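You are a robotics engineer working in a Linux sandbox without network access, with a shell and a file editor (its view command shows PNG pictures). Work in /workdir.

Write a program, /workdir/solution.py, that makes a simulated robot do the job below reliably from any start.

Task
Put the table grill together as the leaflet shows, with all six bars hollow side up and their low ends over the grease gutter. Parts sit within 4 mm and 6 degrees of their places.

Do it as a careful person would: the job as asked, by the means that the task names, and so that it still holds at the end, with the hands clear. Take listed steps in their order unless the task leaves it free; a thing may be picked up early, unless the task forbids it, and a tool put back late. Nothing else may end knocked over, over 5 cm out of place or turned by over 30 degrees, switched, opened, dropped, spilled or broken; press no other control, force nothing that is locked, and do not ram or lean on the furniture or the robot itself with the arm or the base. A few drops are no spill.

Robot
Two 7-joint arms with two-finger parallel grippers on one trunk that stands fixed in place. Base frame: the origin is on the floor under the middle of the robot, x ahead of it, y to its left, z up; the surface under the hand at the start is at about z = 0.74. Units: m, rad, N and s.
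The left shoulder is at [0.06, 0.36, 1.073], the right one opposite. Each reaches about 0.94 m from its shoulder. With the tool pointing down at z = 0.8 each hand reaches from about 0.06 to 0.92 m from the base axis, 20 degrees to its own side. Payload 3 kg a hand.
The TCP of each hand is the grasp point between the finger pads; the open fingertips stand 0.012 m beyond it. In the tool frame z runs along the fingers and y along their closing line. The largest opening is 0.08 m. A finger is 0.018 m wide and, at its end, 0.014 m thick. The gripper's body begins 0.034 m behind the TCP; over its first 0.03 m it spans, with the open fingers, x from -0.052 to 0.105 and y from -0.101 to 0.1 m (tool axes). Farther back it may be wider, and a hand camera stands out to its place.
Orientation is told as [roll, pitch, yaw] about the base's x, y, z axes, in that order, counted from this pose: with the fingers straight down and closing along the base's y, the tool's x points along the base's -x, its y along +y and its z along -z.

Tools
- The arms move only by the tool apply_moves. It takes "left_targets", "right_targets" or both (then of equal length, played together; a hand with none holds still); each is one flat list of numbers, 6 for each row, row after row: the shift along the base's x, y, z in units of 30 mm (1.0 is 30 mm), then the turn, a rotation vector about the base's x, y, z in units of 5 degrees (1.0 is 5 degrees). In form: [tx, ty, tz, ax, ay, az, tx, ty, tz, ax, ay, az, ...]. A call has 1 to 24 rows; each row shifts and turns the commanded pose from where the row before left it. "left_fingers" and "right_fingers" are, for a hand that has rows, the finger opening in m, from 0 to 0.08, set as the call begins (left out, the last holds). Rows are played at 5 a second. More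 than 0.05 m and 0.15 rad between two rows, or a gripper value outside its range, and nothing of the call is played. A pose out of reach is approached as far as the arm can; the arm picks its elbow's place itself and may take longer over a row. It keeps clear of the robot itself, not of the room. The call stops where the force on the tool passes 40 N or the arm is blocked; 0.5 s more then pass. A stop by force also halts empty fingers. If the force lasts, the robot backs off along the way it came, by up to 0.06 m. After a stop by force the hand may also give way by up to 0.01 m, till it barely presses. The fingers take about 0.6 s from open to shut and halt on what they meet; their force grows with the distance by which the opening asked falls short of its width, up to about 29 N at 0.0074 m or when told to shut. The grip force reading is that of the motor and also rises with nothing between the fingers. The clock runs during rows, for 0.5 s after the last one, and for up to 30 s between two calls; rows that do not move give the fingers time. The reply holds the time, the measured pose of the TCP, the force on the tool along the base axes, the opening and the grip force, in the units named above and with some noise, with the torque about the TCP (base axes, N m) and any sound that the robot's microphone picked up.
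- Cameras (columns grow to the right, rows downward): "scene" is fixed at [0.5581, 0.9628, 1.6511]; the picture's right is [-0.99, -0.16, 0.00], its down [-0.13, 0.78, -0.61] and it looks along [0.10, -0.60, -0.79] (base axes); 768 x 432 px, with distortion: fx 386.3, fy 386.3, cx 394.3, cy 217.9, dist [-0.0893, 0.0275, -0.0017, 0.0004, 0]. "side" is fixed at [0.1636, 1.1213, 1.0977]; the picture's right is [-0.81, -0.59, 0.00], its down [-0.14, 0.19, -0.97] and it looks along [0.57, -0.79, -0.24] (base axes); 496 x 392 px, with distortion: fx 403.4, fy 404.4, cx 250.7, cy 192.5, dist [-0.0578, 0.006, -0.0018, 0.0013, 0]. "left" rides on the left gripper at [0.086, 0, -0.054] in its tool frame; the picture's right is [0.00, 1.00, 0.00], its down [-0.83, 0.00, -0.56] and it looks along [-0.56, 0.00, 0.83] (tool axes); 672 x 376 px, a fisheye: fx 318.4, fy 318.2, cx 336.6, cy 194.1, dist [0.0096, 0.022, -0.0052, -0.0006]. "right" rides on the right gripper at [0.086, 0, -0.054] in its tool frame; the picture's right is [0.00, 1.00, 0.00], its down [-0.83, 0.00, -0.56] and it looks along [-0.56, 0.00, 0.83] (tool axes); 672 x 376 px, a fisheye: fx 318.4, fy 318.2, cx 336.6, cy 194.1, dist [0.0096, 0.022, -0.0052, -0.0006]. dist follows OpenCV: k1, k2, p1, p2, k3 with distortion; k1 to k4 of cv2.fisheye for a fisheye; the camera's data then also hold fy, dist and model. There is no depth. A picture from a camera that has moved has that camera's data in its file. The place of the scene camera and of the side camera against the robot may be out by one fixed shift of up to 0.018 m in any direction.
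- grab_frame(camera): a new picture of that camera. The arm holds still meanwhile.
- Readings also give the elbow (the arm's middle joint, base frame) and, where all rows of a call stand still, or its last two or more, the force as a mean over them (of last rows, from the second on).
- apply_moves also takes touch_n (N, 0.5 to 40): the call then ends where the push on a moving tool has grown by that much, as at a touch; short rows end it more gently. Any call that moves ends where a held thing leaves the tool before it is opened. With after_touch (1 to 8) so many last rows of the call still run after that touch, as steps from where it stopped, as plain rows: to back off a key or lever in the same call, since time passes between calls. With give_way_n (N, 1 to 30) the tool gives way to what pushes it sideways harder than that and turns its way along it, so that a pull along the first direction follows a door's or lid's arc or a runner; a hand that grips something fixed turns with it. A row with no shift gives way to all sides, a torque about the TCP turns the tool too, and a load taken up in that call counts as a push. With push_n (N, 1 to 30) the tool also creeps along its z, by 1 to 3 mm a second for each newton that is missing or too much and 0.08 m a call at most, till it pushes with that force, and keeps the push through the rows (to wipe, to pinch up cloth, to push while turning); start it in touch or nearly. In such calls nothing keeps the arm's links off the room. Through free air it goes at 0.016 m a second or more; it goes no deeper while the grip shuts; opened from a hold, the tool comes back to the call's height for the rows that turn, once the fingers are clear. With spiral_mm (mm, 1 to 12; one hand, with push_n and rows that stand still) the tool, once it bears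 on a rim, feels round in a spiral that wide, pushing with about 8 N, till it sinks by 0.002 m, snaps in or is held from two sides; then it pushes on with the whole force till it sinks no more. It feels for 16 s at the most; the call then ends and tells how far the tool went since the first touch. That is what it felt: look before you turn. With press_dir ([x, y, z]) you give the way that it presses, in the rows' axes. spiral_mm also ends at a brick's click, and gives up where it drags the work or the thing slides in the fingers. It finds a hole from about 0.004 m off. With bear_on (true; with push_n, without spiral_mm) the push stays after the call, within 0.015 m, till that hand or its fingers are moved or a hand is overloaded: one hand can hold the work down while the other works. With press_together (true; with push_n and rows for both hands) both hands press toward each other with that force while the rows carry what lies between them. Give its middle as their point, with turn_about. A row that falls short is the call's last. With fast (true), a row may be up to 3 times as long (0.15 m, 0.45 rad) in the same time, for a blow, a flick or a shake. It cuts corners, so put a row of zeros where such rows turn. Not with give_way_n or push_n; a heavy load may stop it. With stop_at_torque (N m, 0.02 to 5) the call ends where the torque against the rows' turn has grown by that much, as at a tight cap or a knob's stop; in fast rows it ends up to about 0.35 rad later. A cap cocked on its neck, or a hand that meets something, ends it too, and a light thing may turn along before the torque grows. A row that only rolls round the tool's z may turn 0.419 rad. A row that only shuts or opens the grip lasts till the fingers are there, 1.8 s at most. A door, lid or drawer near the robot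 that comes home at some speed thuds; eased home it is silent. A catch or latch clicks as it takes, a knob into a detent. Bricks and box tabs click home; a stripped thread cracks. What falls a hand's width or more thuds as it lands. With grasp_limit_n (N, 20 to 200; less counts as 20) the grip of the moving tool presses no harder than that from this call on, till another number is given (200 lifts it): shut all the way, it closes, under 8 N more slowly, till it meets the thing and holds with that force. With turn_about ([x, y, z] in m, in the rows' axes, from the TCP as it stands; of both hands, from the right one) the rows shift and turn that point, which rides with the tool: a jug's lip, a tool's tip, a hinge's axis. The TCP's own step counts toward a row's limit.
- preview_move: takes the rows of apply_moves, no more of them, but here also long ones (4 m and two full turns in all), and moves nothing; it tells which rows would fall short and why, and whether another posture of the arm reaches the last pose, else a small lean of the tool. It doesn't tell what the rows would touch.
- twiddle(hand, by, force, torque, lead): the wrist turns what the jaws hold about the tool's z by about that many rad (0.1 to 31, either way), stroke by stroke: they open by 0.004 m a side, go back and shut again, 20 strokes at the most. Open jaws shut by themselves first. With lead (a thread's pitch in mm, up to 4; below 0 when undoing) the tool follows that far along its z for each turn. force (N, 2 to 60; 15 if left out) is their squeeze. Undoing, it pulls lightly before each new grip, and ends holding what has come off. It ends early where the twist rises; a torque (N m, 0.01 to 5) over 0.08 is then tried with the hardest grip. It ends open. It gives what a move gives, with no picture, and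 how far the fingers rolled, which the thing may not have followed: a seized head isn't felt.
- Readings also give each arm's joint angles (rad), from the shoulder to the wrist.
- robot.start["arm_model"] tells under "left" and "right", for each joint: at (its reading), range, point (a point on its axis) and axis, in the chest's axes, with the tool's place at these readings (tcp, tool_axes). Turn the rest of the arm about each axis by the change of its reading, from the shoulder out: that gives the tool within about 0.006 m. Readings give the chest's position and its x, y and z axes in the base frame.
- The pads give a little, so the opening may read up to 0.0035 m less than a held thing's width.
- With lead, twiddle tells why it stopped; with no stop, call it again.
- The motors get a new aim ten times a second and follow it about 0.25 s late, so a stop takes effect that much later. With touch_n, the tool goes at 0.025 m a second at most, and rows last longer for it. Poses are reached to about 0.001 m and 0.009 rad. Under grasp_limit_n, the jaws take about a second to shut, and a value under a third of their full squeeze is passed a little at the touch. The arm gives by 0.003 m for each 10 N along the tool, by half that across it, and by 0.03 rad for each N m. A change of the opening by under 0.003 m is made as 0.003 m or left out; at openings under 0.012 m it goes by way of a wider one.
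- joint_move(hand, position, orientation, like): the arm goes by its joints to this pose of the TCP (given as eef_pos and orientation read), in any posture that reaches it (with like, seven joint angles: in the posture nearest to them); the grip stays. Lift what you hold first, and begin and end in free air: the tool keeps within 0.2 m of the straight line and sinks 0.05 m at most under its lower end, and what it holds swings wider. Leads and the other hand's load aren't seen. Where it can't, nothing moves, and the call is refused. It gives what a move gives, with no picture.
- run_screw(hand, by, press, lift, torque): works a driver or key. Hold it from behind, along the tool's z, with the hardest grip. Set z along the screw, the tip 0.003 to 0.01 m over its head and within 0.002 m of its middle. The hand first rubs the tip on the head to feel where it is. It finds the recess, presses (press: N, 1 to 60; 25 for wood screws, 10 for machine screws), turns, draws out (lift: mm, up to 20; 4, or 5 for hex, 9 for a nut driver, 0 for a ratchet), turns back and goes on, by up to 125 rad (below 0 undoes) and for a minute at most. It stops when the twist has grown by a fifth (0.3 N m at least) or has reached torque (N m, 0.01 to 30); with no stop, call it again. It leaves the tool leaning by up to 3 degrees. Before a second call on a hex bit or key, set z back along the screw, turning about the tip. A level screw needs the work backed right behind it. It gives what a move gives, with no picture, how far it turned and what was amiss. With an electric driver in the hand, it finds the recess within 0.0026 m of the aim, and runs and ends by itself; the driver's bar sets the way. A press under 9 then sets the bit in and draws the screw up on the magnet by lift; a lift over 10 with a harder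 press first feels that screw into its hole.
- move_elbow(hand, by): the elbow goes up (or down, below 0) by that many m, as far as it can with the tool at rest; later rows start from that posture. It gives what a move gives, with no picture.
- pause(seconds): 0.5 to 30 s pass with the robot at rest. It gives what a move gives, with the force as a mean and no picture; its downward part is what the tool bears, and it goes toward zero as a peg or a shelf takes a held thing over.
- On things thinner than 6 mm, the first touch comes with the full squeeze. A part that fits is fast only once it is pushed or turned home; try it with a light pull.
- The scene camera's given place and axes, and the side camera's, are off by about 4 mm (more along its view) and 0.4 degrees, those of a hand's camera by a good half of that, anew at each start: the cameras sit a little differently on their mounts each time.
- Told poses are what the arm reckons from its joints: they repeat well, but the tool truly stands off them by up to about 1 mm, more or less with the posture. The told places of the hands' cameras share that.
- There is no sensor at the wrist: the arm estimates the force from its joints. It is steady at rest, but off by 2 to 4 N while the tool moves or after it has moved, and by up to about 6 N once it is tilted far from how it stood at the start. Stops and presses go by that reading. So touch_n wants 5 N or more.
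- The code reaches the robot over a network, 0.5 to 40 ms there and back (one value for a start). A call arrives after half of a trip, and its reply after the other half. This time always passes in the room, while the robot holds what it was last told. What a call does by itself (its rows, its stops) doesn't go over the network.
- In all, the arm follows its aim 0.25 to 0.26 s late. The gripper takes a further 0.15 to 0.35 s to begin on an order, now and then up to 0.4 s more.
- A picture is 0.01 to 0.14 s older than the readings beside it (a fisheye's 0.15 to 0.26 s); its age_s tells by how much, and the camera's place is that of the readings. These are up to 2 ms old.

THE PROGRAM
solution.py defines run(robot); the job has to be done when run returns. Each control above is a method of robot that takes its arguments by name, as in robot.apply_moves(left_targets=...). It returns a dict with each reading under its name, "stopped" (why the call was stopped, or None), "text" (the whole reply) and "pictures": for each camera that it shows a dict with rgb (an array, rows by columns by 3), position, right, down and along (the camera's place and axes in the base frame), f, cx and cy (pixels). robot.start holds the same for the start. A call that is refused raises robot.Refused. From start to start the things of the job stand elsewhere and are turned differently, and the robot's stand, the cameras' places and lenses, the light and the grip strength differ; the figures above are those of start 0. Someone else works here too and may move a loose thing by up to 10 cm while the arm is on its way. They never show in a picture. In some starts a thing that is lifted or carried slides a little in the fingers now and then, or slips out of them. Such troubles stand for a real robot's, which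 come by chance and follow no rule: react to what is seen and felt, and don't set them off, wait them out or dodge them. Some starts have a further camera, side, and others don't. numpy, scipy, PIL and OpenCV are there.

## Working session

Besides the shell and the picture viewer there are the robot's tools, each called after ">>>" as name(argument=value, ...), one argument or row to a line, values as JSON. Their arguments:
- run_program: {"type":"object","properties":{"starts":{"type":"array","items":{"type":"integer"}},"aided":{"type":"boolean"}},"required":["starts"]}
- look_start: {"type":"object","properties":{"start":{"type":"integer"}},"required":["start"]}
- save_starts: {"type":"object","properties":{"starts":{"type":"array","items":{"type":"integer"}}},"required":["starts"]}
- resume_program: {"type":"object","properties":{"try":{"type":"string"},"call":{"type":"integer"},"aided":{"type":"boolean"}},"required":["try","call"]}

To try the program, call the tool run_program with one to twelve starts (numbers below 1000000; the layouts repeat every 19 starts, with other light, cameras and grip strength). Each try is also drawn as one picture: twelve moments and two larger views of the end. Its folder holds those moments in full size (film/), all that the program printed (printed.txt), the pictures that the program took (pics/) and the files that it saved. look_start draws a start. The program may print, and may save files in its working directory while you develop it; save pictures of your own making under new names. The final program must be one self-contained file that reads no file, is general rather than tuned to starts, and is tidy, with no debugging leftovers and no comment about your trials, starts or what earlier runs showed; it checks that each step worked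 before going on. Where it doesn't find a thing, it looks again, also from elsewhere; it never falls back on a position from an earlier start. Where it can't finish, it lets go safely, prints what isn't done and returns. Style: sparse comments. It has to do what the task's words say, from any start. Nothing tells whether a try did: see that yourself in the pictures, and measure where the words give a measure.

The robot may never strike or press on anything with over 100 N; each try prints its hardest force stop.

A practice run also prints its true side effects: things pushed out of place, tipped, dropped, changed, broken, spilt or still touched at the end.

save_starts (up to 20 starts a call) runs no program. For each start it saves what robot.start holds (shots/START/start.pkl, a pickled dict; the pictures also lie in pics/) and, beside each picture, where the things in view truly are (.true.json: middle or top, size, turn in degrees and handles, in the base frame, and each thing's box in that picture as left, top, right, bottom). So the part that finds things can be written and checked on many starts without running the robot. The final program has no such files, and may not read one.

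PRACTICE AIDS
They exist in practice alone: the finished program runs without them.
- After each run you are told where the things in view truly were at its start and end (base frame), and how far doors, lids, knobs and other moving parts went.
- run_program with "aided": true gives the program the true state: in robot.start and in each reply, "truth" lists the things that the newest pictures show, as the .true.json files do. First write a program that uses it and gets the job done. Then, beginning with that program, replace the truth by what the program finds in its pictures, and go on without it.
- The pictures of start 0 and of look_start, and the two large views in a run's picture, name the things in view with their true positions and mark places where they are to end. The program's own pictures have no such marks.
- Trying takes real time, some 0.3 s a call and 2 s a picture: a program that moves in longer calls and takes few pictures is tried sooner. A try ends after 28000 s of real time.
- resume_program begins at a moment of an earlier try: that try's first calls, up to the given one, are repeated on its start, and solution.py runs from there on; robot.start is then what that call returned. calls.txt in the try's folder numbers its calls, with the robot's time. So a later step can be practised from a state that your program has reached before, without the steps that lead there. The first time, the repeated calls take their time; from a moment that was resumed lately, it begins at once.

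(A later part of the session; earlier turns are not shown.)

>>> run_program(
  starts=[161,162,163,164,165,166,167,168],
  aided=true,
)

```text
start 161: the program ran to its end; ended at 118 s after 56 calls; force stops 0; side effects: none; picture: runs/040_start161/film.png
truly, at the start (base frame, m): table brazier middle [0.813, 0.06, 0.789], turned -85.0 degrees; coal pan middle [0.749, 0.505, 0.754], turned 57.0 degrees; grease gutter middle [0.623, 0.169, 0.75], turned -86.0 degrees; notched rail middle [0.821, 0.329, 0.771], turned 6.0 degrees; notched rail middle [0.827, 0.279, 0.771], turned 6.0 degrees; grill bar middle [0.742, -0.182, 0.769], turned -95.0 degrees; grill bar middle [0.738, -0.222, 0.769], turned -95.0 degrees; grill bar middle [0.734, -0.262, 0.769], turned -95.0 degrees; grill bar middle [0.731, -0.301, 0.769], turned -95.0 degrees; grill bar middle [0.727, -0.341, 0.769], turned -95.0 degrees; grill bar middle [0.724, -0.381, 0.769], turned -95.0 degrees; notched block middle [0.733, -0.281, 0.754], turned -95.0 degrees; slotted block middle [0.824, 0.304, 0.752], turned -84.0 degrees
truly, at the end (base frame, m): table brazier middle [0.813, 0.06, 0.789], turned -85.0 degrees; coal pan middle [0.749, 0.508, 0.754], turned 57.0 degrees; grease gutter middle [0.623, 0.169, 0.75], turned -86.0 degrees; notched rail middle [0.814, 0.386, 0.743], turned 12.0 degrees; notched rail middle [0.827, 0.277, 0.771], turned 6.0 degrees; grill bar middle [0.742, -0.182, 0.769], turned -95.0 degrees; grill bar middle [0.738, -0.222, 0.769], turned -95.0 degrees; grill bar middle [0.734, -0.262, 0.769], turned -95.0 degrees; grill bar middle [0.731, -0.301, 0.769], turned -95.0 degrees; grill bar middle [0.727, -0.341, 0.769], turned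 -95.0 degrees; grill bar middle [0.724, -0.381, 0.769], turned -95.0 degrees; slotted block middle [0.824, 0.302, 0.752], turned -84.0 degrees
h110 y1 (1,-58,-28) tilt90; trouble

start 162: the program ran to its end; ended at 122 s after 56 calls; force stops 0; side effects: none; picture: runs/040_start162/film.png
truly, at the start (base frame, m): table brazier middle [0.823, 0.221, 0.789], turned 80.0 degrees; coal pan middle [0.765, 0.692, 0.754], turned 153.0 degrees; grease gutter middle [0.646, 0.213, 0.75], turned -92.0 degrees; notched rail middle [0.751, 0.51, 0.771], turned 3.0 degrees; notched rail middle [0.753, 0.46, 0.771], turned 3.0 degrees; grill bar middle [0.791, -0.05, 0.769], turned -120.0 degrees; grill bar middle [0.771, -0.084, 0.769], turned -120.0 degrees; grill bar middle [0.751, -0.119, 0.769], turned -120.0 degrees; grill bar middle [0.731, -0.154, 0.769], turned -120.0 degrees; grill bar middle [0.711, -0.188, 0.769], turned -120.0 degrees; grill bar middle [0.691, -0.223, 0.769], turned -120.0 degrees; notched block middle [0.741, -0.136, 0.754], turned -120.0 degrees
truly, at the end (base frame, m): table brazier middle [0.823, 0.221, 0.789], turned 80.0 degrees; coal pan middle [0.764, 0.698, 0.754], turned 156.0 degrees; grease gutter middle [0.646, 0.213, 0.75], turned -92.0 degrees; notched rail middle [0.747, 0.573, 0.743], turned 3.0 degrees; notched rail middle [0.753, 0.459, 0.771], turned 2.0 degrees; grill bar middle [0.791, -0.05, 0.769], turned -120.0 degrees; grill bar middle [0.771, -0.084, 0.769], turned -120.0 degrees; grill bar middle [0.751, -0.119, 0.769], turned -120.0 degrees; grill bar middle [0.731, -0.154, 0.769], turned -120.0 degrees; grill bar middle [0.711, -0.188, 0.769], turned -120.0 degrees; grill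 bar middle [0.691, -0.223, 0.769], turned -120.0 degrees; slotted block middle [0.752, 0.484, 0.752], turned -88.0 degrees; leaflet middle [1.144, 0.269, 0.873], turned -93.0 degrees
h94 y3 (1,-63,-28) tilt90; trouble

start 163: the program ran to its end; ended at 122 s after 55 calls; force stops 0; side effects: none; picture: runs/040_start163/film.png
truly, at the start (base frame, m): table brazier middle [0.737, 0.09, 0.789], turned -90.0 degrees; coal pan middle [0.755, 0.532, 0.754], turned 10.0 degrees; grease gutter middle [0.578, 0.156, 0.75], turned -101.0 degrees; notched rail middle [0.723, 0.372, 0.771], turned -5.0 degrees; notched rail middle [0.719, 0.322, 0.771], turned -5.0 degrees; grill bar middle [0.826, -0.196, 0.769], turned -123.0 degrees; grill bar middle [0.804, -0.229, 0.769], turned -123.0 degrees; grill bar middle [0.782, -0.263, 0.769], turned -123.0 degrees; grill bar middle [0.76, -0.296, 0.769], turned -123.0 degrees; grill bar middle [0.738, -0.33, 0.769], turned -123.0 degrees; grill bar middle [0.716, -0.363, 0.769], turned -123.0 degrees; slotted block middle [0.721, 0.347, 0.752], turned -95.0 degrees; notched block middle [0.771, -0.28, 0.754], turned -123.0 degrees
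truly, at the end (base frame, m): table brazier middle [0.737, 0.09, 0.789], turned -90.0 degrees; coal pan middle [0.755, 0.532, 0.754], turned 10.0 degrees; grease gutter middle [0.578, 0.156, 0.75], turned -101.0 degrees; notched rail middle [0.721, 0.354, 0.767], turned -5.0 degrees; notched rail middle [0.719, 0.322, 0.771], turned -5.0 degrees; grill bar middle [0.826, -0.196, 0.769], turned -123.0 degrees; grill bar middle [0.804, -0.229, 0.769], turned -123.0 degrees; grill bar middle [0.782, -0.263, 0.769], turned -123.0 degrees; grill bar middle [0.76, -0.296, 0.769], turned -123.0 degrees; grill bar middle [0.738, -0.33, 0.769], turned -123.0 degrees; grill bar middle [0.716, -0.363, 0.769], turned -123.0 degrees; slotted block middle [0.721, 0.347, 0.752], turned -95.0 degrees
h75 y-1 (1,18,-4) tilt90; trouble

start 164: the program ran to its end; ended at 155 s after 72 calls; force stops 0; side effects: grill box is still touched; picture: runs/040_start164/film.png
truly, at the start (base frame, m): table brazier middle [0.803, 0.229, 0.789], turned -93.0 degrees; coal pan middle [0.846, 0.674, 0.754], turned 50.0 degrees; grease gutter middle [0.574, -0.094, 0.75], turned -85.0 degrees; notched rail middle [0.674, 0.48, 0.771], turned 2.0 degrees; notched rail middle [0.675, 0.43, 0.771], turned 2.0 degrees; grill bar middle [0.721, 0.017, 0.769], turned -86.0 degrees; grill bar middle [0.723, -0.023, 0.769], turned -86.0 degrees; grill bar middle [0.726, -0.062, 0.769], turned -86.0 degrees; grill bar middle [0.729, -0.102, 0.769], turned -86.0 degrees; grill bar middle [0.731, -0.142, 0.769], turned -86.0 degrees; grill bar middle [0.734, -0.182, 0.769], turned -86.0 degrees; notched block middle [0.727, -0.082, 0.754], turned -86.0 degrees; slotted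 block middle [0.674, 0.455, 0.752], turned -88.0 degrees
truly, at the end (base frame, m): table brazier middle [0.803, 0.229, 0.789], turned -93.0 degrees; coal pan middle [0.846, 0.674, 0.754], turned 50.0 degrees; grease gutter middle [0.574, -0.094, 0.75], turned -85.0 degrees; notched rail middle [0.672, 0.535, 0.743], turned 0.0 degrees; notched rail middle [0.675, 0.429, 0.771], turned 1.0 degrees; grill bar middle [0.721, 0.017, 0.769], turned -86.0 degrees; grill bar middle [0.723, -0.023, 0.769], turned -86.0 degrees; grill bar middle [0.726, -0.062, 0.769], turned -86.0 degrees; grill bar middle [0.729, -0.102, 0.769], turned -86.0 degrees; grill bar middle [0.731, -0.142, 0.769], turned -86.0 degrees; grill bar middle [0.734, -0.182, 0.769], turned -86.0 degrees; slotted block middle [0.675, 0.454, 0.752], turned -89.0 degrees; leaflet middle [1.087, 0.191, 0.873], turned -90.0 degrees
h133 y0 (1,0,-0) tilt0; h117 y3 (1,-55,-28) tilt90; trouble

start 165: the program ran to its end; ended at 117 s after 56 calls; force stops 0; side effects: none; picture: runs/040_start165/film.png
truly, at the start (base frame, m): table brazier middle [0.818, 0.103, 0.789], turned -87.0 degrees; coal pan middle [0.717, 0.582, 0.754], turned 70.0 degrees; grease gutter middle [0.569, 0.17, 0.75], turned -92.0 degrees; notched rail middle [0.781, 0.374, 0.771], turned 9.0 degrees; notched rail middle [0.789, 0.325, 0.771], turned 9.0 degrees; grill bar middle [0.62, -0.106, 0.769], turned -78.0 degrees; grill bar middle [0.628, -0.145, 0.769], turned -78.0 degrees; grill bar middle [0.636, -0.185, 0.769], turned -78.0 degrees; grill bar middle [0.644, -0.224, 0.769], turned -78.0 degrees; grill bar middle [0.652, -0.263, 0.769], turned -78.0 degrees; grill bar middle [0.66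, -0.302, 0.769], turned -78.0 degrees; notched block middle [0.64, -0.204, 0.754], turned -78.0 degrees; slotted block middle [0.785, 0.349, 0.752], turned -81.0 degrees
truly, at the end (base frame, m): table brazier middle [0.818, 0.103, 0.789], turned -87.0 degrees; coal pan middle [0.717, 0.582, 0.754], turned 70.0 degrees; grease gutter middle [0.569, 0.17, 0.75], turned -92.0 degrees; notched rail middle [0.771, 0.436, 0.743], turned 8.0 degrees; notched rail middle [0.789, 0.323, 0.771], turned 9.0 degrees; grill bar middle [0.62, -0.106, 0.769], turned -78.0 degrees; grill bar middle [0.628, -0.145, 0.769], turned -78.0 degrees; grill bar middle [0.636, -0.185, 0.769], turned -78.0 degrees; grill bar middle [0.644, -0.224, 0.769], turned -78.0 degrees; grill bar middle [0.652, -0.263, 0.769], turned -78.0 degrees; grill bar middle [0.66, -0.302, 0.769], turned -78.0 degrees; slotted block middle [0.785, 0.348, 0.752], turned -81.0 degrees; leaflet middle [1.084, 0.054, 0.873], turned -87.0 degrees
h89 y4 (1,-63,-28) tilt90; trouble

start 166: the program ran to its end; ended at 126 s after 56 calls; force stops 0; side effects: none; picture: runs/040_start166/film.png
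truly, at the start (base frame, m): table brazier middle [0.743, 0.167, 0.789], turned -95.0 degrees; coal pan middle [0.788, 0.637, 0.754], turned 116.0 degrees; grease gutter middle [0.569, 0.191, 0.75], turned -93.0 degrees; notched rail middle [0.69, 0.423, 0.771], turned 2.0 degrees; notched rail middle [0.691, 0.373, 0.771], turned 2.0 degrees; grill bar middle [0.701, -0.059, 0.769], turned -112.0 degrees; grill bar middle [0.687, -0.096, 0.769], turned -112.0 degrees; grill bar middle [0.672, -0.133, 0.769], turned -112.0 degrees; grill bar middle [0.657, -0.171, 0.769], turned -112.0 degrees; grill bar middle [0.642, -0.208, 0.769], turned -112.0 degrees; grill bar middle [0.628, -0.245, 0.769], turned -112.0 degrees; notched block middle [0.664, -0.152, 0.754], turned -112.0 degrees; slotted block middle [0.691, 0.398, 0.752], turned -88.0 degrees
truly, at the end (base frame, m): table brazier middle [0.743, 0.167, 0.789], turned -95.0 degrees; coal pan middle [0.788, 0.637, 0.754], turned 116.0 degrees; grease gutter middle [0.569, 0.191, 0.75], turned -93.0 degrees; notched rail middle [0.69, 0.423, 0.771], turned 2.0 degrees; notched rail middle [0.691, 0.391, 0.767], turned 2.0 degrees; grill bar middle [0.701, -0.059, 0.769], turned -112.0 degrees; grill bar middle [0.687, -0.096, 0.769], turned -112.0 degrees; grill bar middle [0.672, -0.133, 0.769], turned -112.0 degrees; grill bar middle [0.657, -0.171, 0.769], turned -112.0 degrees; grill bar middle [0.642, -0.208, 0.769], turned -112.0 degrees; grill bar middle [0.628, -0.245, 0.769], turned -112.0 degrees; slotted block middle [0.691, 0.398, 0.752], turned -88.0 degrees; leaflet middle [1.026, 0.189, 0.873], turned -82.0 degrees
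h92 y-2 (-0,18,-4) tilt90; trouble

start 167: the program ran to its end; ended at 165 s after 81 calls; force stops 0; side effects: none; picture: runs/040_start167/film.png
truly, at the start (base frame, m): table brazier middle [0.768, 0.149, 0.789], turned -179.0 degrees; coal pan middle [0.715, 0.683, 0.754], turned -110.0 degrees; grease gutter middle [0.665, 0.321, 0.75], turned -168.0 degrees; notched rail middle [0.666, 0.49, 0.771], turned 1.0 degrees; notched rail middle [0.667, 0.44, 0.771], turned 1.0 degrees; grill bar middle [0.731, -0.021, 0.769], turned -71.0 degrees; grill bar middle [0.744, -0.059, 0.769], turned -71.0 degrees; grill bar middle [0.757, -0.096, 0.769], turned -71.0 degrees; grill bar middle [0.77, -0.134, 0.769], turned -71.0 degrees; grill bar middle [0.783, -0.172, 0.769], turned -71.0 degrees; grill bar middle [0.796, -0.21, 0.769], turned -71.0 degrees; notched block middle [0.763, -0.115, 0.754], turned -71.0 degrees; slotted block middle [0.667, 0.465, 0.752], turned -89.0 degrees
truly, at the end (base frame, m): table brazier middle [0.768, 0.149, 0.789], turned -179.0 degrees; coal pan middle [0.715, 0.683, 0.754], turned -110.0 degrees; grease gutter middle [0.665, 0.321, 0.75], turned -168.0 degrees; notched rail middle [0.666, 0.471, 0.767], turned 1.0 degrees; notched rail middle [0.667, 0.457, 0.773], turned 1.0 degrees; grill bar middle [0.731, -0.021, 0.769], turned -71.0 degrees; grill bar middle [0.744, -0.059, 0.769], turned -71.0 degrees; grill bar middle [0.757, -0.096, 0.769], turned -71.0 degrees; grill bar middle [0.77, -0.134, 0.769], turned -71.0 degrees; grill bar middle [0.783, -0.172, 0.769], turned -71.0 degrees; grill bar middle [0.796, -0.21, 0.769], turned -71.0 degrees; slotted block middle [0.667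, 0.465, 0.752], turned -89.0 degrees; leaflet middle [1.062, 0.286, 0.873], turned -90.0 degrees
h87 y0 (1,-0,-1) tilt0; h87 y-0 (1,19,-5) tilt90; h83 y1 (-1,-17,2) tilt90

start 168: the program ran to its end; ended at 142 s after 65 calls; force stops 0; side effects: none; picture: runs/040_start168/film.png
truly, at the start (base frame, m): table brazier middle [0.809, 0.235, 0.789], turned -87.0 degrees; coal pan middle [0.776, 0.673, 0.754], turned -128.0 degrees; grease gutter middle [0.628, 0.2, 0.75], turned 113.0 degrees; notched rail middle [0.756, 0.506, 0.771], turned -6.0 degrees; notched rail middle [0.751, 0.456, 0.771], turned -6.0 degrees; grill bar middle [0.694, 0.019, 0.769], turned -90.0 degrees; grill bar middle [0.694, -0.021, 0.769], turned -90.0 degrees; grill bar middle [0.694, -0.061, 0.769], turned -90.0 degrees; grill bar middle [0.694, -0.101, 0.769], turned -90.0 degrees; grill bar middle [0.694, -0.141, 0.769], turned -90.0 degrees; grill bar middle [0.694, -0.181, 0.769], turned -90.0 degrees; notched block middle [0.694, -0.081, 0.754], turned -90.0 degrees; slotted block middle [0.754, 0.481, 0.752], turned -96.0 degrees
truly, at the end (base frame, m): table brazier middle [0.809, 0.235, 0.789], turned -87.0 degrees; coal pan middle [0.776, 0.673, 0.754], turned -128.0 degrees; grease gutter middle [0.628, 0.2, 0.75], turned 113.0 degrees; notched rail middle [0.763, 0.506, 0.779], turned -5.0 degrees; notched rail middle [0.741, 0.412, 0.748], turned -6.0 degrees; grill bar middle [0.694, 0.019, 0.769], turned -90.0 degrees; grill bar middle [0.694, -0.021, 0.769], turned -90.0 degrees; grill bar middle [0.694, -0.061, 0.769], turned -90.0 degrees; grill bar middle [0.694, -0.101, 0.769], turned -90.0 degrees; grill bar middle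 [0.694, -0.141, 0.769], turned -90.0 degrees; grill bar middle [0.694, -0.181, 0.769], turned -90.0 degrees; slotted block middle [0.754, 0.481, 0.752], turned -96.0 degrees; leaflet middle [1.09, 0.227, 0.873], turned -82.0 degrees
h97 y3 (-6,-44,-23) tilt104; h61 y-0 (5,2,8) tilt6
```

```bash
cd /workdir; ls; ls src; wc -l src/*; cat dev/build.sh; grep -c . dev/o1.txt; grep FAIL dev/o1.txt | head -20; tail -5 dev/o1.txt; ps aux | grep sim.py | head
```

```text
dev
exp
pics
runs
shots
solution.py
src
start0
a_base.py
b_shapes.py
c_parts.py
d_vision.py
e_arm.py
f_scene.py
g_plan.py
h_lookout.py
i_job.py
   55 src/a_base.py
   89 src/b_shapes.py
  127 src/c_parts.py
  274 src/d_vision.py
  133 src/e_arm.py
  198 src/f_scene.py
  225 src/g_plan.py
  129 src/h_lookout.py
  238 src/i_job.py
 1468 total
#!/bin/bash
# usage: build.sh [extra files...]
cd /workdir
python3 - "$@" <<'P'
import sys,glob
parts=[open(f).read().strip('\n') for f in sorted(glob.glob('/workdir/src/[a-z]_*.py'))+sys.argv[1:]]
open('/workdir/solution.py','w').write('\n\n\n'.join(parts)+'\n')
P
python3 -m py_compile solution.py; rm -rf __pycache__; wc -l solution.py
57
gutter:14:1 FAIL no arm can take a gutter to its place c0L r1L r0L [gutter +8 +1] 15s
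brazier:7:1 FAIL no arm can take a coal pan to its place g-L [brazier +0 +5] 5s
brazier:14:1 FAIL no arm can take a rail to its place [brazier +8 +5] c0L r1L 2s
coal pan:14:1 ok [coal pan -6 +8] c0L r1L r0L g0R 3s
coal pan:15:1 ok [coal pan +2 +7] c0L r1L r0L g0L 8s
coal pan:16:1 ok g-L dragL(-20,2) [coal pan -7 +7] c0L r0L r1L g0L 9s
coal pan:17:1 ok g-R dragR(-10,-0) [coal pan -5 +6] c0L r0L r1L g0L 11s
coal pan:18:1 ok g-L dragL(-14,-4) [coal pan -9 +3] c0L r0L r1L g0L 10s
agent    10331  0.0  0.0   4320  2660 ?        S    19:41   0:00 grep sim.py
```

```bash
cd /workdir; cat src/a_base.py src/b_shapes.py src/c_parts.py
```

```text
import contextlib
import functools
import itertools

import cv2
import numpy as np
from scipy.ndimage import gaussian_filter1d, grey_dilation
from scipy.optimize import linear_sum_assignment
from scipy.spatial.transform import Rotation

MM = 0.001
DEG = np.pi / 180
TABLE_Z = 0.74
UP = np.array([0.0, 0.0, 1.0])
DOWNWARD = np.diag([-1.0, 1.0, -1.0, 1.0])


def shift(x=0.0, y=0.0, z=0.0):
    T = np.eye(4)
    T[:3, 3] = x, y, z
    return T


def turn(x=0.0, y=0.0, z=0.0):
    T = np.eye(4)
    T[:3, :3] = Rotation.from_rotvec([x, y, z]).as_matrix()
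    return T


def from_vector(v):
    return shift(*v[:3]) @ turn(*v[3:])


def to_vector(T):
    return np.r_[T[:3, 3], Rotation.from_matrix(T[:3, :3]).as_rotvec()]


def inv(T):
    return np.linalg.inv(T)


def carry(T, points):
    if T.ndim > 2:
        return points @ T[..., :3, :3].swapaxes(-1, -2) + T[..., None, :3, 3]
    return np.asarray(points) @ T[:3, :3].T + T[:3, 3]


def wrap(angle):
    return (angle + np.pi) % (2 * np.pi) - np.pi


def unit(v):
    return v / np.maximum(np.linalg.norm(v, axis=-1, keepdims=True), 1e-12)


def box_cloud(half, spacing):
    """Points on a box's surface."""
    axes = [np.linspace(-h, h, int(np.ceil(2 * h / spacing)) + 1) for h in half]
    grid = np.stack(np.meshgrid(*axes), -1).reshape(-1, 3)
    return grid[(np.abs(grid) > half - 1e-9).any(1)]


class Shape:
    """Solid boxes, and samples of edges: point, direction, both faces' normals, and whether the picture gets
    brighter (1) or darker (-1) outwards, on the shape's outline and within it."""

    def __init__(self, boxes, edges=()):
        self.boxes, self.edges = boxes, np.reshape(edges, (-1, 14))
        self.frames = np.array([inv(frame) for frame, _ in boxes])
        self.halves = np.array([half for _, half in boxes])
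        self.points, self.tangents, self.n1, self.n2, self.shades = np.split(self.edges, [3, 6, 9, 12], axis=1)

    def cloud(self):
        return np.vstack([carry(frame, box_cloud(half, 3.5 * MM)) for frame, half in self.boxes])

    def in_boxes(self, points):
        return carry(self.frames, points)

    def contains(self, points):
        return (np.abs(self.in_boxes(points)) < self.halves[:, None]).all(2).any(0)

    def cuts(self, eye, points, near=0.0, far=1.0, margin=0.0):
        """Which rays from the eye meet the shape between these fractions of the way to the points."""
        start = self.in_boxes(eye[None])
        ray = self.in_boxes(points) - start
        ray[np.abs(ray) < 1e-12] = 1e-12
        half = self.halves[:, None] + margin
        a, b = (-half - start) / ray, (half - start) / ray
        return (np.maximum(np.minimum(a, b).max(2), near) < np.minimum(np.maximum(a, b).min(2), far)).any(0)


def joined(items):
    """One shape from (shape, pose) pairs."""
    edges = [np.c_[carry(T, s.points), np.hstack([v @ T[:3, :3].T for v in (s.tangents, s.n1, s.n2)]), s.shades]
             for s, T in items]
    return Shape([(T @ frame, half) for s, T in items for frame, half in s.boxes], np.vstack(edges))


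class Sketch:
    """Builds a shape from measures in mm."""

    def __init__(self):
        self.boxes, self.lines = [], []

    def solid(self, lo, hi, frame=np.eye(4)):
        lo, hi = np.array(lo) * MM, np.array(hi) * MM
        self.boxes.append((frame @ shift(*(lo + hi) / 2), np.abs(hi - lo) / 2))

    def prism(self, outline, axis, lo, hi):
        """Edges of an anticlockwise outline that is drawn out along an axis."""
        u, v, w = np.eye(3)[[i for i in range(3) if i != axis] + [axis]]
        corners = [a * u + b * v for a, b in outline]
        sides = [unit(b - a) for a, b in zip(corners, corners[1:] + corners[:1])]
        normals = [s @ v * u - s @ u * v for s in sides]
        for i, a in enumerate(corners):
            b = corners[(i + 1) % len(corners)]
            self.lines += [(a + lo * w, b + lo * w, normals[i], -w, 0), (a + hi * w, b + hi * w, normals[i], w, 0)]
            if sides[i] @ normals[i - 1] < -0.5:
                self.lines.append((a + lo * w, a + hi * w, normals[i - 1], normals[i], 0))

    def block(self, lo, hi):
        lo, hi = np.minimum(lo, hi), np.maximum(lo, hi)
        self.solid(lo, hi)
        self.prism([(lo[0], lo[1]), (hi[0], lo[1]), (hi[0], hi[1]), (lo[0], hi[1])], 2, lo[2], hi[2])

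    def ring(self, length, width, z, level, inward, shade=0, corner=0.0):
        """The edges between a level face, which looks up (1) or down (-1), and four walls with rounded corners."""
        corners = np.array([(-length, -width, z), (length, -width, z), (length, width, z), (-length, width, z)])
        for a, b in zip(corners, np.roll(corners, -1, 0)):
            along = unit(b - a)
            self.lines.append((a + corner * along, b - corner * along, level * UP, inward * np.cross(UP, along), shade))

    def shape(self, spacing=4.0, dark=False):
        rows = []
        for a, b, n1, n2, shade in self.lines:
            length = np.linalg.norm(b - a)
            count = int(np.clip(length / spacing, 2, 36)) if length > 4.5 else 0
            rows += [np.r_[(a + (b - a) * s / length) * MM, (b - a) / length, n1, n2, dark, shade]
                     for s in np.linspace(2.2, length - 2.2, count)]
        s = Shape(self.boxes, rows)
        probes = (s.n1 + s.n2, s.n1 - 0.3 * s.n2, s.n2 - 0.3 * s.n1)
        front, *sides = (s.contains(s.points + 0.4 * MM * probe) for probe in probes)
        return Shape(self.boxes, s.edges[~front & (sides[0] == sides[1])])
def brazier_shape(length=118.0, width=83.0, wall=4.0, foot=21.0, floor=24.0, front=62.0, rear=80.0, top=98.0,
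                  slot_y=60.0, slot=4.0, front_seat=74.0, rear_seat=82.0, hook_x=75.0, hook_w=7.0,
                  hook_z=58.0, hook_y=119.0, lip=67.0):
    """x along the rails, y from the hooks to the rear wall, z up from the table."""
    s = Sketch()
    inner = length - wall
    s.solid((-length, -width, foot), (length, width, floor))
    s.block((-inner, -width, foot), (inner, wall - width, front))
    s.block((-inner, width - wall, foot), (inner, width, rear))
    steps = [(-width, top), (-slot_y - slot, front_seat), (-slot_y + slot, top),
             (slot_y - slot, rear_seat), (slot_y + slot, top), (width, top)]
    spans = [(a, b, z) for (a, z), (b, _) in zip(steps, steps[1:])]
    outline = [(-width, foot), (width, foot)] + [p for a, b, z in spans[::-1] for p in ((b, z), (a, z))]
    s.ring(inner, width - wall, floor, 1, 1)
    for side in (-1, 1):
        lo, hi = sorted((side * inner, side * length))
        s.prism(outline, 0, lo, hi)
        for a, b, z in spans:
            s.solid((lo, a, foot), (hi, b, z))
        x = side * hook_x
        s.block((x - hook_w, 3 - hook_y, hook_z - 4), (x + hook_w, -width, hook_z))
        s.block((x - hook_w, -hook_y, hook_z - 4), (x + hook_w, 3 - hook_y, lip))
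        s.solid((side * 138, -45, 52), (side * 154, 45, 68))
        for y in (-62, 62):
            s.solid((side * 90, y - 8, 0), (side * 106, y + 8, foot))
    return s.shape(dark=True)


def tray_shape(length, width, height, corner, wall=2.2, floor=5.5):
    """The floor is given as high as the rounding at the walls' foot makes it look."""
    s = Sketch()
    s.solid((-length, -width, 0), (length, width, floor))
    for side in (-1, 1):
        s.solid((-length, side * width, 0), (length, side * (width - wall), height))
        s.solid((side * length, -width, 0), (side * (length - wall), width, height))
    s.ring(length, width, 0, -1, -1, 0, corner)
    s.ring(length, width, height, 1, -1, 0, corner)
    s.ring(length - wall, width - wall, height, 1, 1, -1, corner - wall)
    s.ring(length - 4.1, width - 4.1, floor, 1, 1, 1, corner - 4.1)
    return s.shape(1.6)


def rail_shape(length=128.0, half=3.0, top=42.0, depth=9.0, ear=12.0, body=113.0, foot=109.0):
    s = Sketch()
    notches = [p for x in np.arange(90, -91, -36) for p in ((x + depth, top), (x, top - depth), (x - depth, top))]
    end = [(foot, 0), (body, 7), (body, ear), (length, ear), (length, top)]
    s.prism(end + notches + [(-x, z) for x, z in end[::-1]], 1, -half, half)
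    s.solid((-foot, -half, 0), (foot, half, ear))
    s.solid((-length, -half, ear), (length, half, top - depth))
    for x in np.arange(-108, 109, 36):
        s.solid((x - 9, -half, top - depth), (x + 9, half, top))
    return s.shape(3.0)


def bar_shape(length=95.0, edge=12.0, rim=3.3):
    """x along the bar, z up from the keel of the V."""
    s = Sketch()
    section = [(0, 0), (edge, edge), (edge, edge + rim), (0, rim), (-edge, edge + rim), (-edge, edge)]
    s.prism(section, 0, -length, length)
    leg, sheet = edge * 2 ** 0.5, rim / 2 ** 0.5
    s.solid((-length, 0, 0), (length, leg, sheet), turn(x=45 * DEG))
    s.solid((-length, 0, 0), (length, sheet, leg), turn(x=45 * DEG))
    for side in (-1, 1):
        s.solid((-length, side * (edge - 0.3), edge), (length, side * edge, edge + rim))
    return s.shape(2.5, dark=True)


def rail_stand_shape():
    s = Sketch()
    s.block((-95, -50, 0), (95, 50, 10))
    for x, y, side in itertools.product((-75, 75), (-25, 25), (-1, 1)):
        s.block((x - 12, y + side * 3.5, 10), (x + 12, y + side * 15.5, 24))
    return s.shape()


def bar_stand_shape():
    s = Sketch()
    s.solid((-70, -120, 0), (70, 120, 8))
    for x in (-60, 60):
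        s.solid((x - 6, -120, 8), (x + 6, 120, 20))
        for y in range(-120, 121, 40):
            s.solid((x - 6, max(y - 12, -120), 20), (x + 6, min(y + 12, 120), 28))
    return Shape(s.boxes)


def hand_shape(opening):
    s = Sketch()
    gap = opening / 2 / MM
    for side in (-1, 1):
        s.solid((-9, side * gap, -6), (9, side * (gap + 14), 11))
        s.solid((-9, side * (gap + 8), -14), (9, side * (gap + 19), -6))
        s.solid((-10, side * (gap + 12), -24), (10, side * (gap + 24), -14))
        s.solid((-11, side * (gap + 4), -34), (11, side * (gap + 27), -24))
    s.solid((-28, -101, -130), (28, 101, -34))
    return Shape(s.boxes)


def fingertip_edges(opening):
    """Points, directions and the way out of the dark pad, in the tool frame, of the fingertips' edges in view."""
    lines = [((9, 2, 8.85), (9, 7.7, 8.85), (0, 0, 1)), ((9, 9.2, -4.7), (9, 9.2, 7.3), (0, 1, 0)),
             ((9, 14.1, -4.7), (9, 14.1, 7.3), (0, 0, 0)), ((9, 3, -6.2), (9, 7.7, -6.2), (0, 0, 0)),
             ((-8.4, 2, -6.2), (-8.4, 7.2, -6.2), (-1, 0, 0)), ((-6.4, 8.2, -6.2), (7, 8.2, -6.2), (0, 1, 0))]
    one = np.array(lines) * MM
    one[:, :2, 1] += opening / 2
    start, end, outward = np.vstack([one, one * (1, -1, 1)]).swapaxes(0, 1)
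    points = np.linspace(start, end, 8, axis=1).reshape(-1, 3)
    return points, np.repeat(unit(end - start), 8, axis=0), np.repeat(unit(outward), 8, axis=0)


BRAZIER = brazier_shape()
PAN = tray_shape(101.7, 54.7, 26.9, 6.0)
GUTTER = tray_shape(109.7, 13.7, 18.8, 4.1)
RAIL = rail_shape()
BAR = bar_shape()
RAIL_STAND = rail_stand_shape()
BAR_STAND = bar_stand_shape()
RAIL_SEATS = [shift(0, y, 0.010) for y in (-0.025, 0.025)]
BAR_SEATS = [shift(0, y, 0.021) for y in np.linspace(-0.1, 0.1, 6)]

# The places in the brazier's frame, as the leaflet shows them.
PAN_PLACE = shift(0, 0, 0.024)
RAIL_PLACES = [shift(0, 0.060, 0.070), shift(0, -0.060, 0.062)]
GUTTER_PLACE = shift(0, -0.0995, 0.058)
BAR_PLACES = [shift(x, -0.012, 0.0984) @ turn(x=np.arctan2(8, 120)) @ turn(z=90 * DEG)
              for x in np.linspace(-0.09, 0.09, 6)]
```

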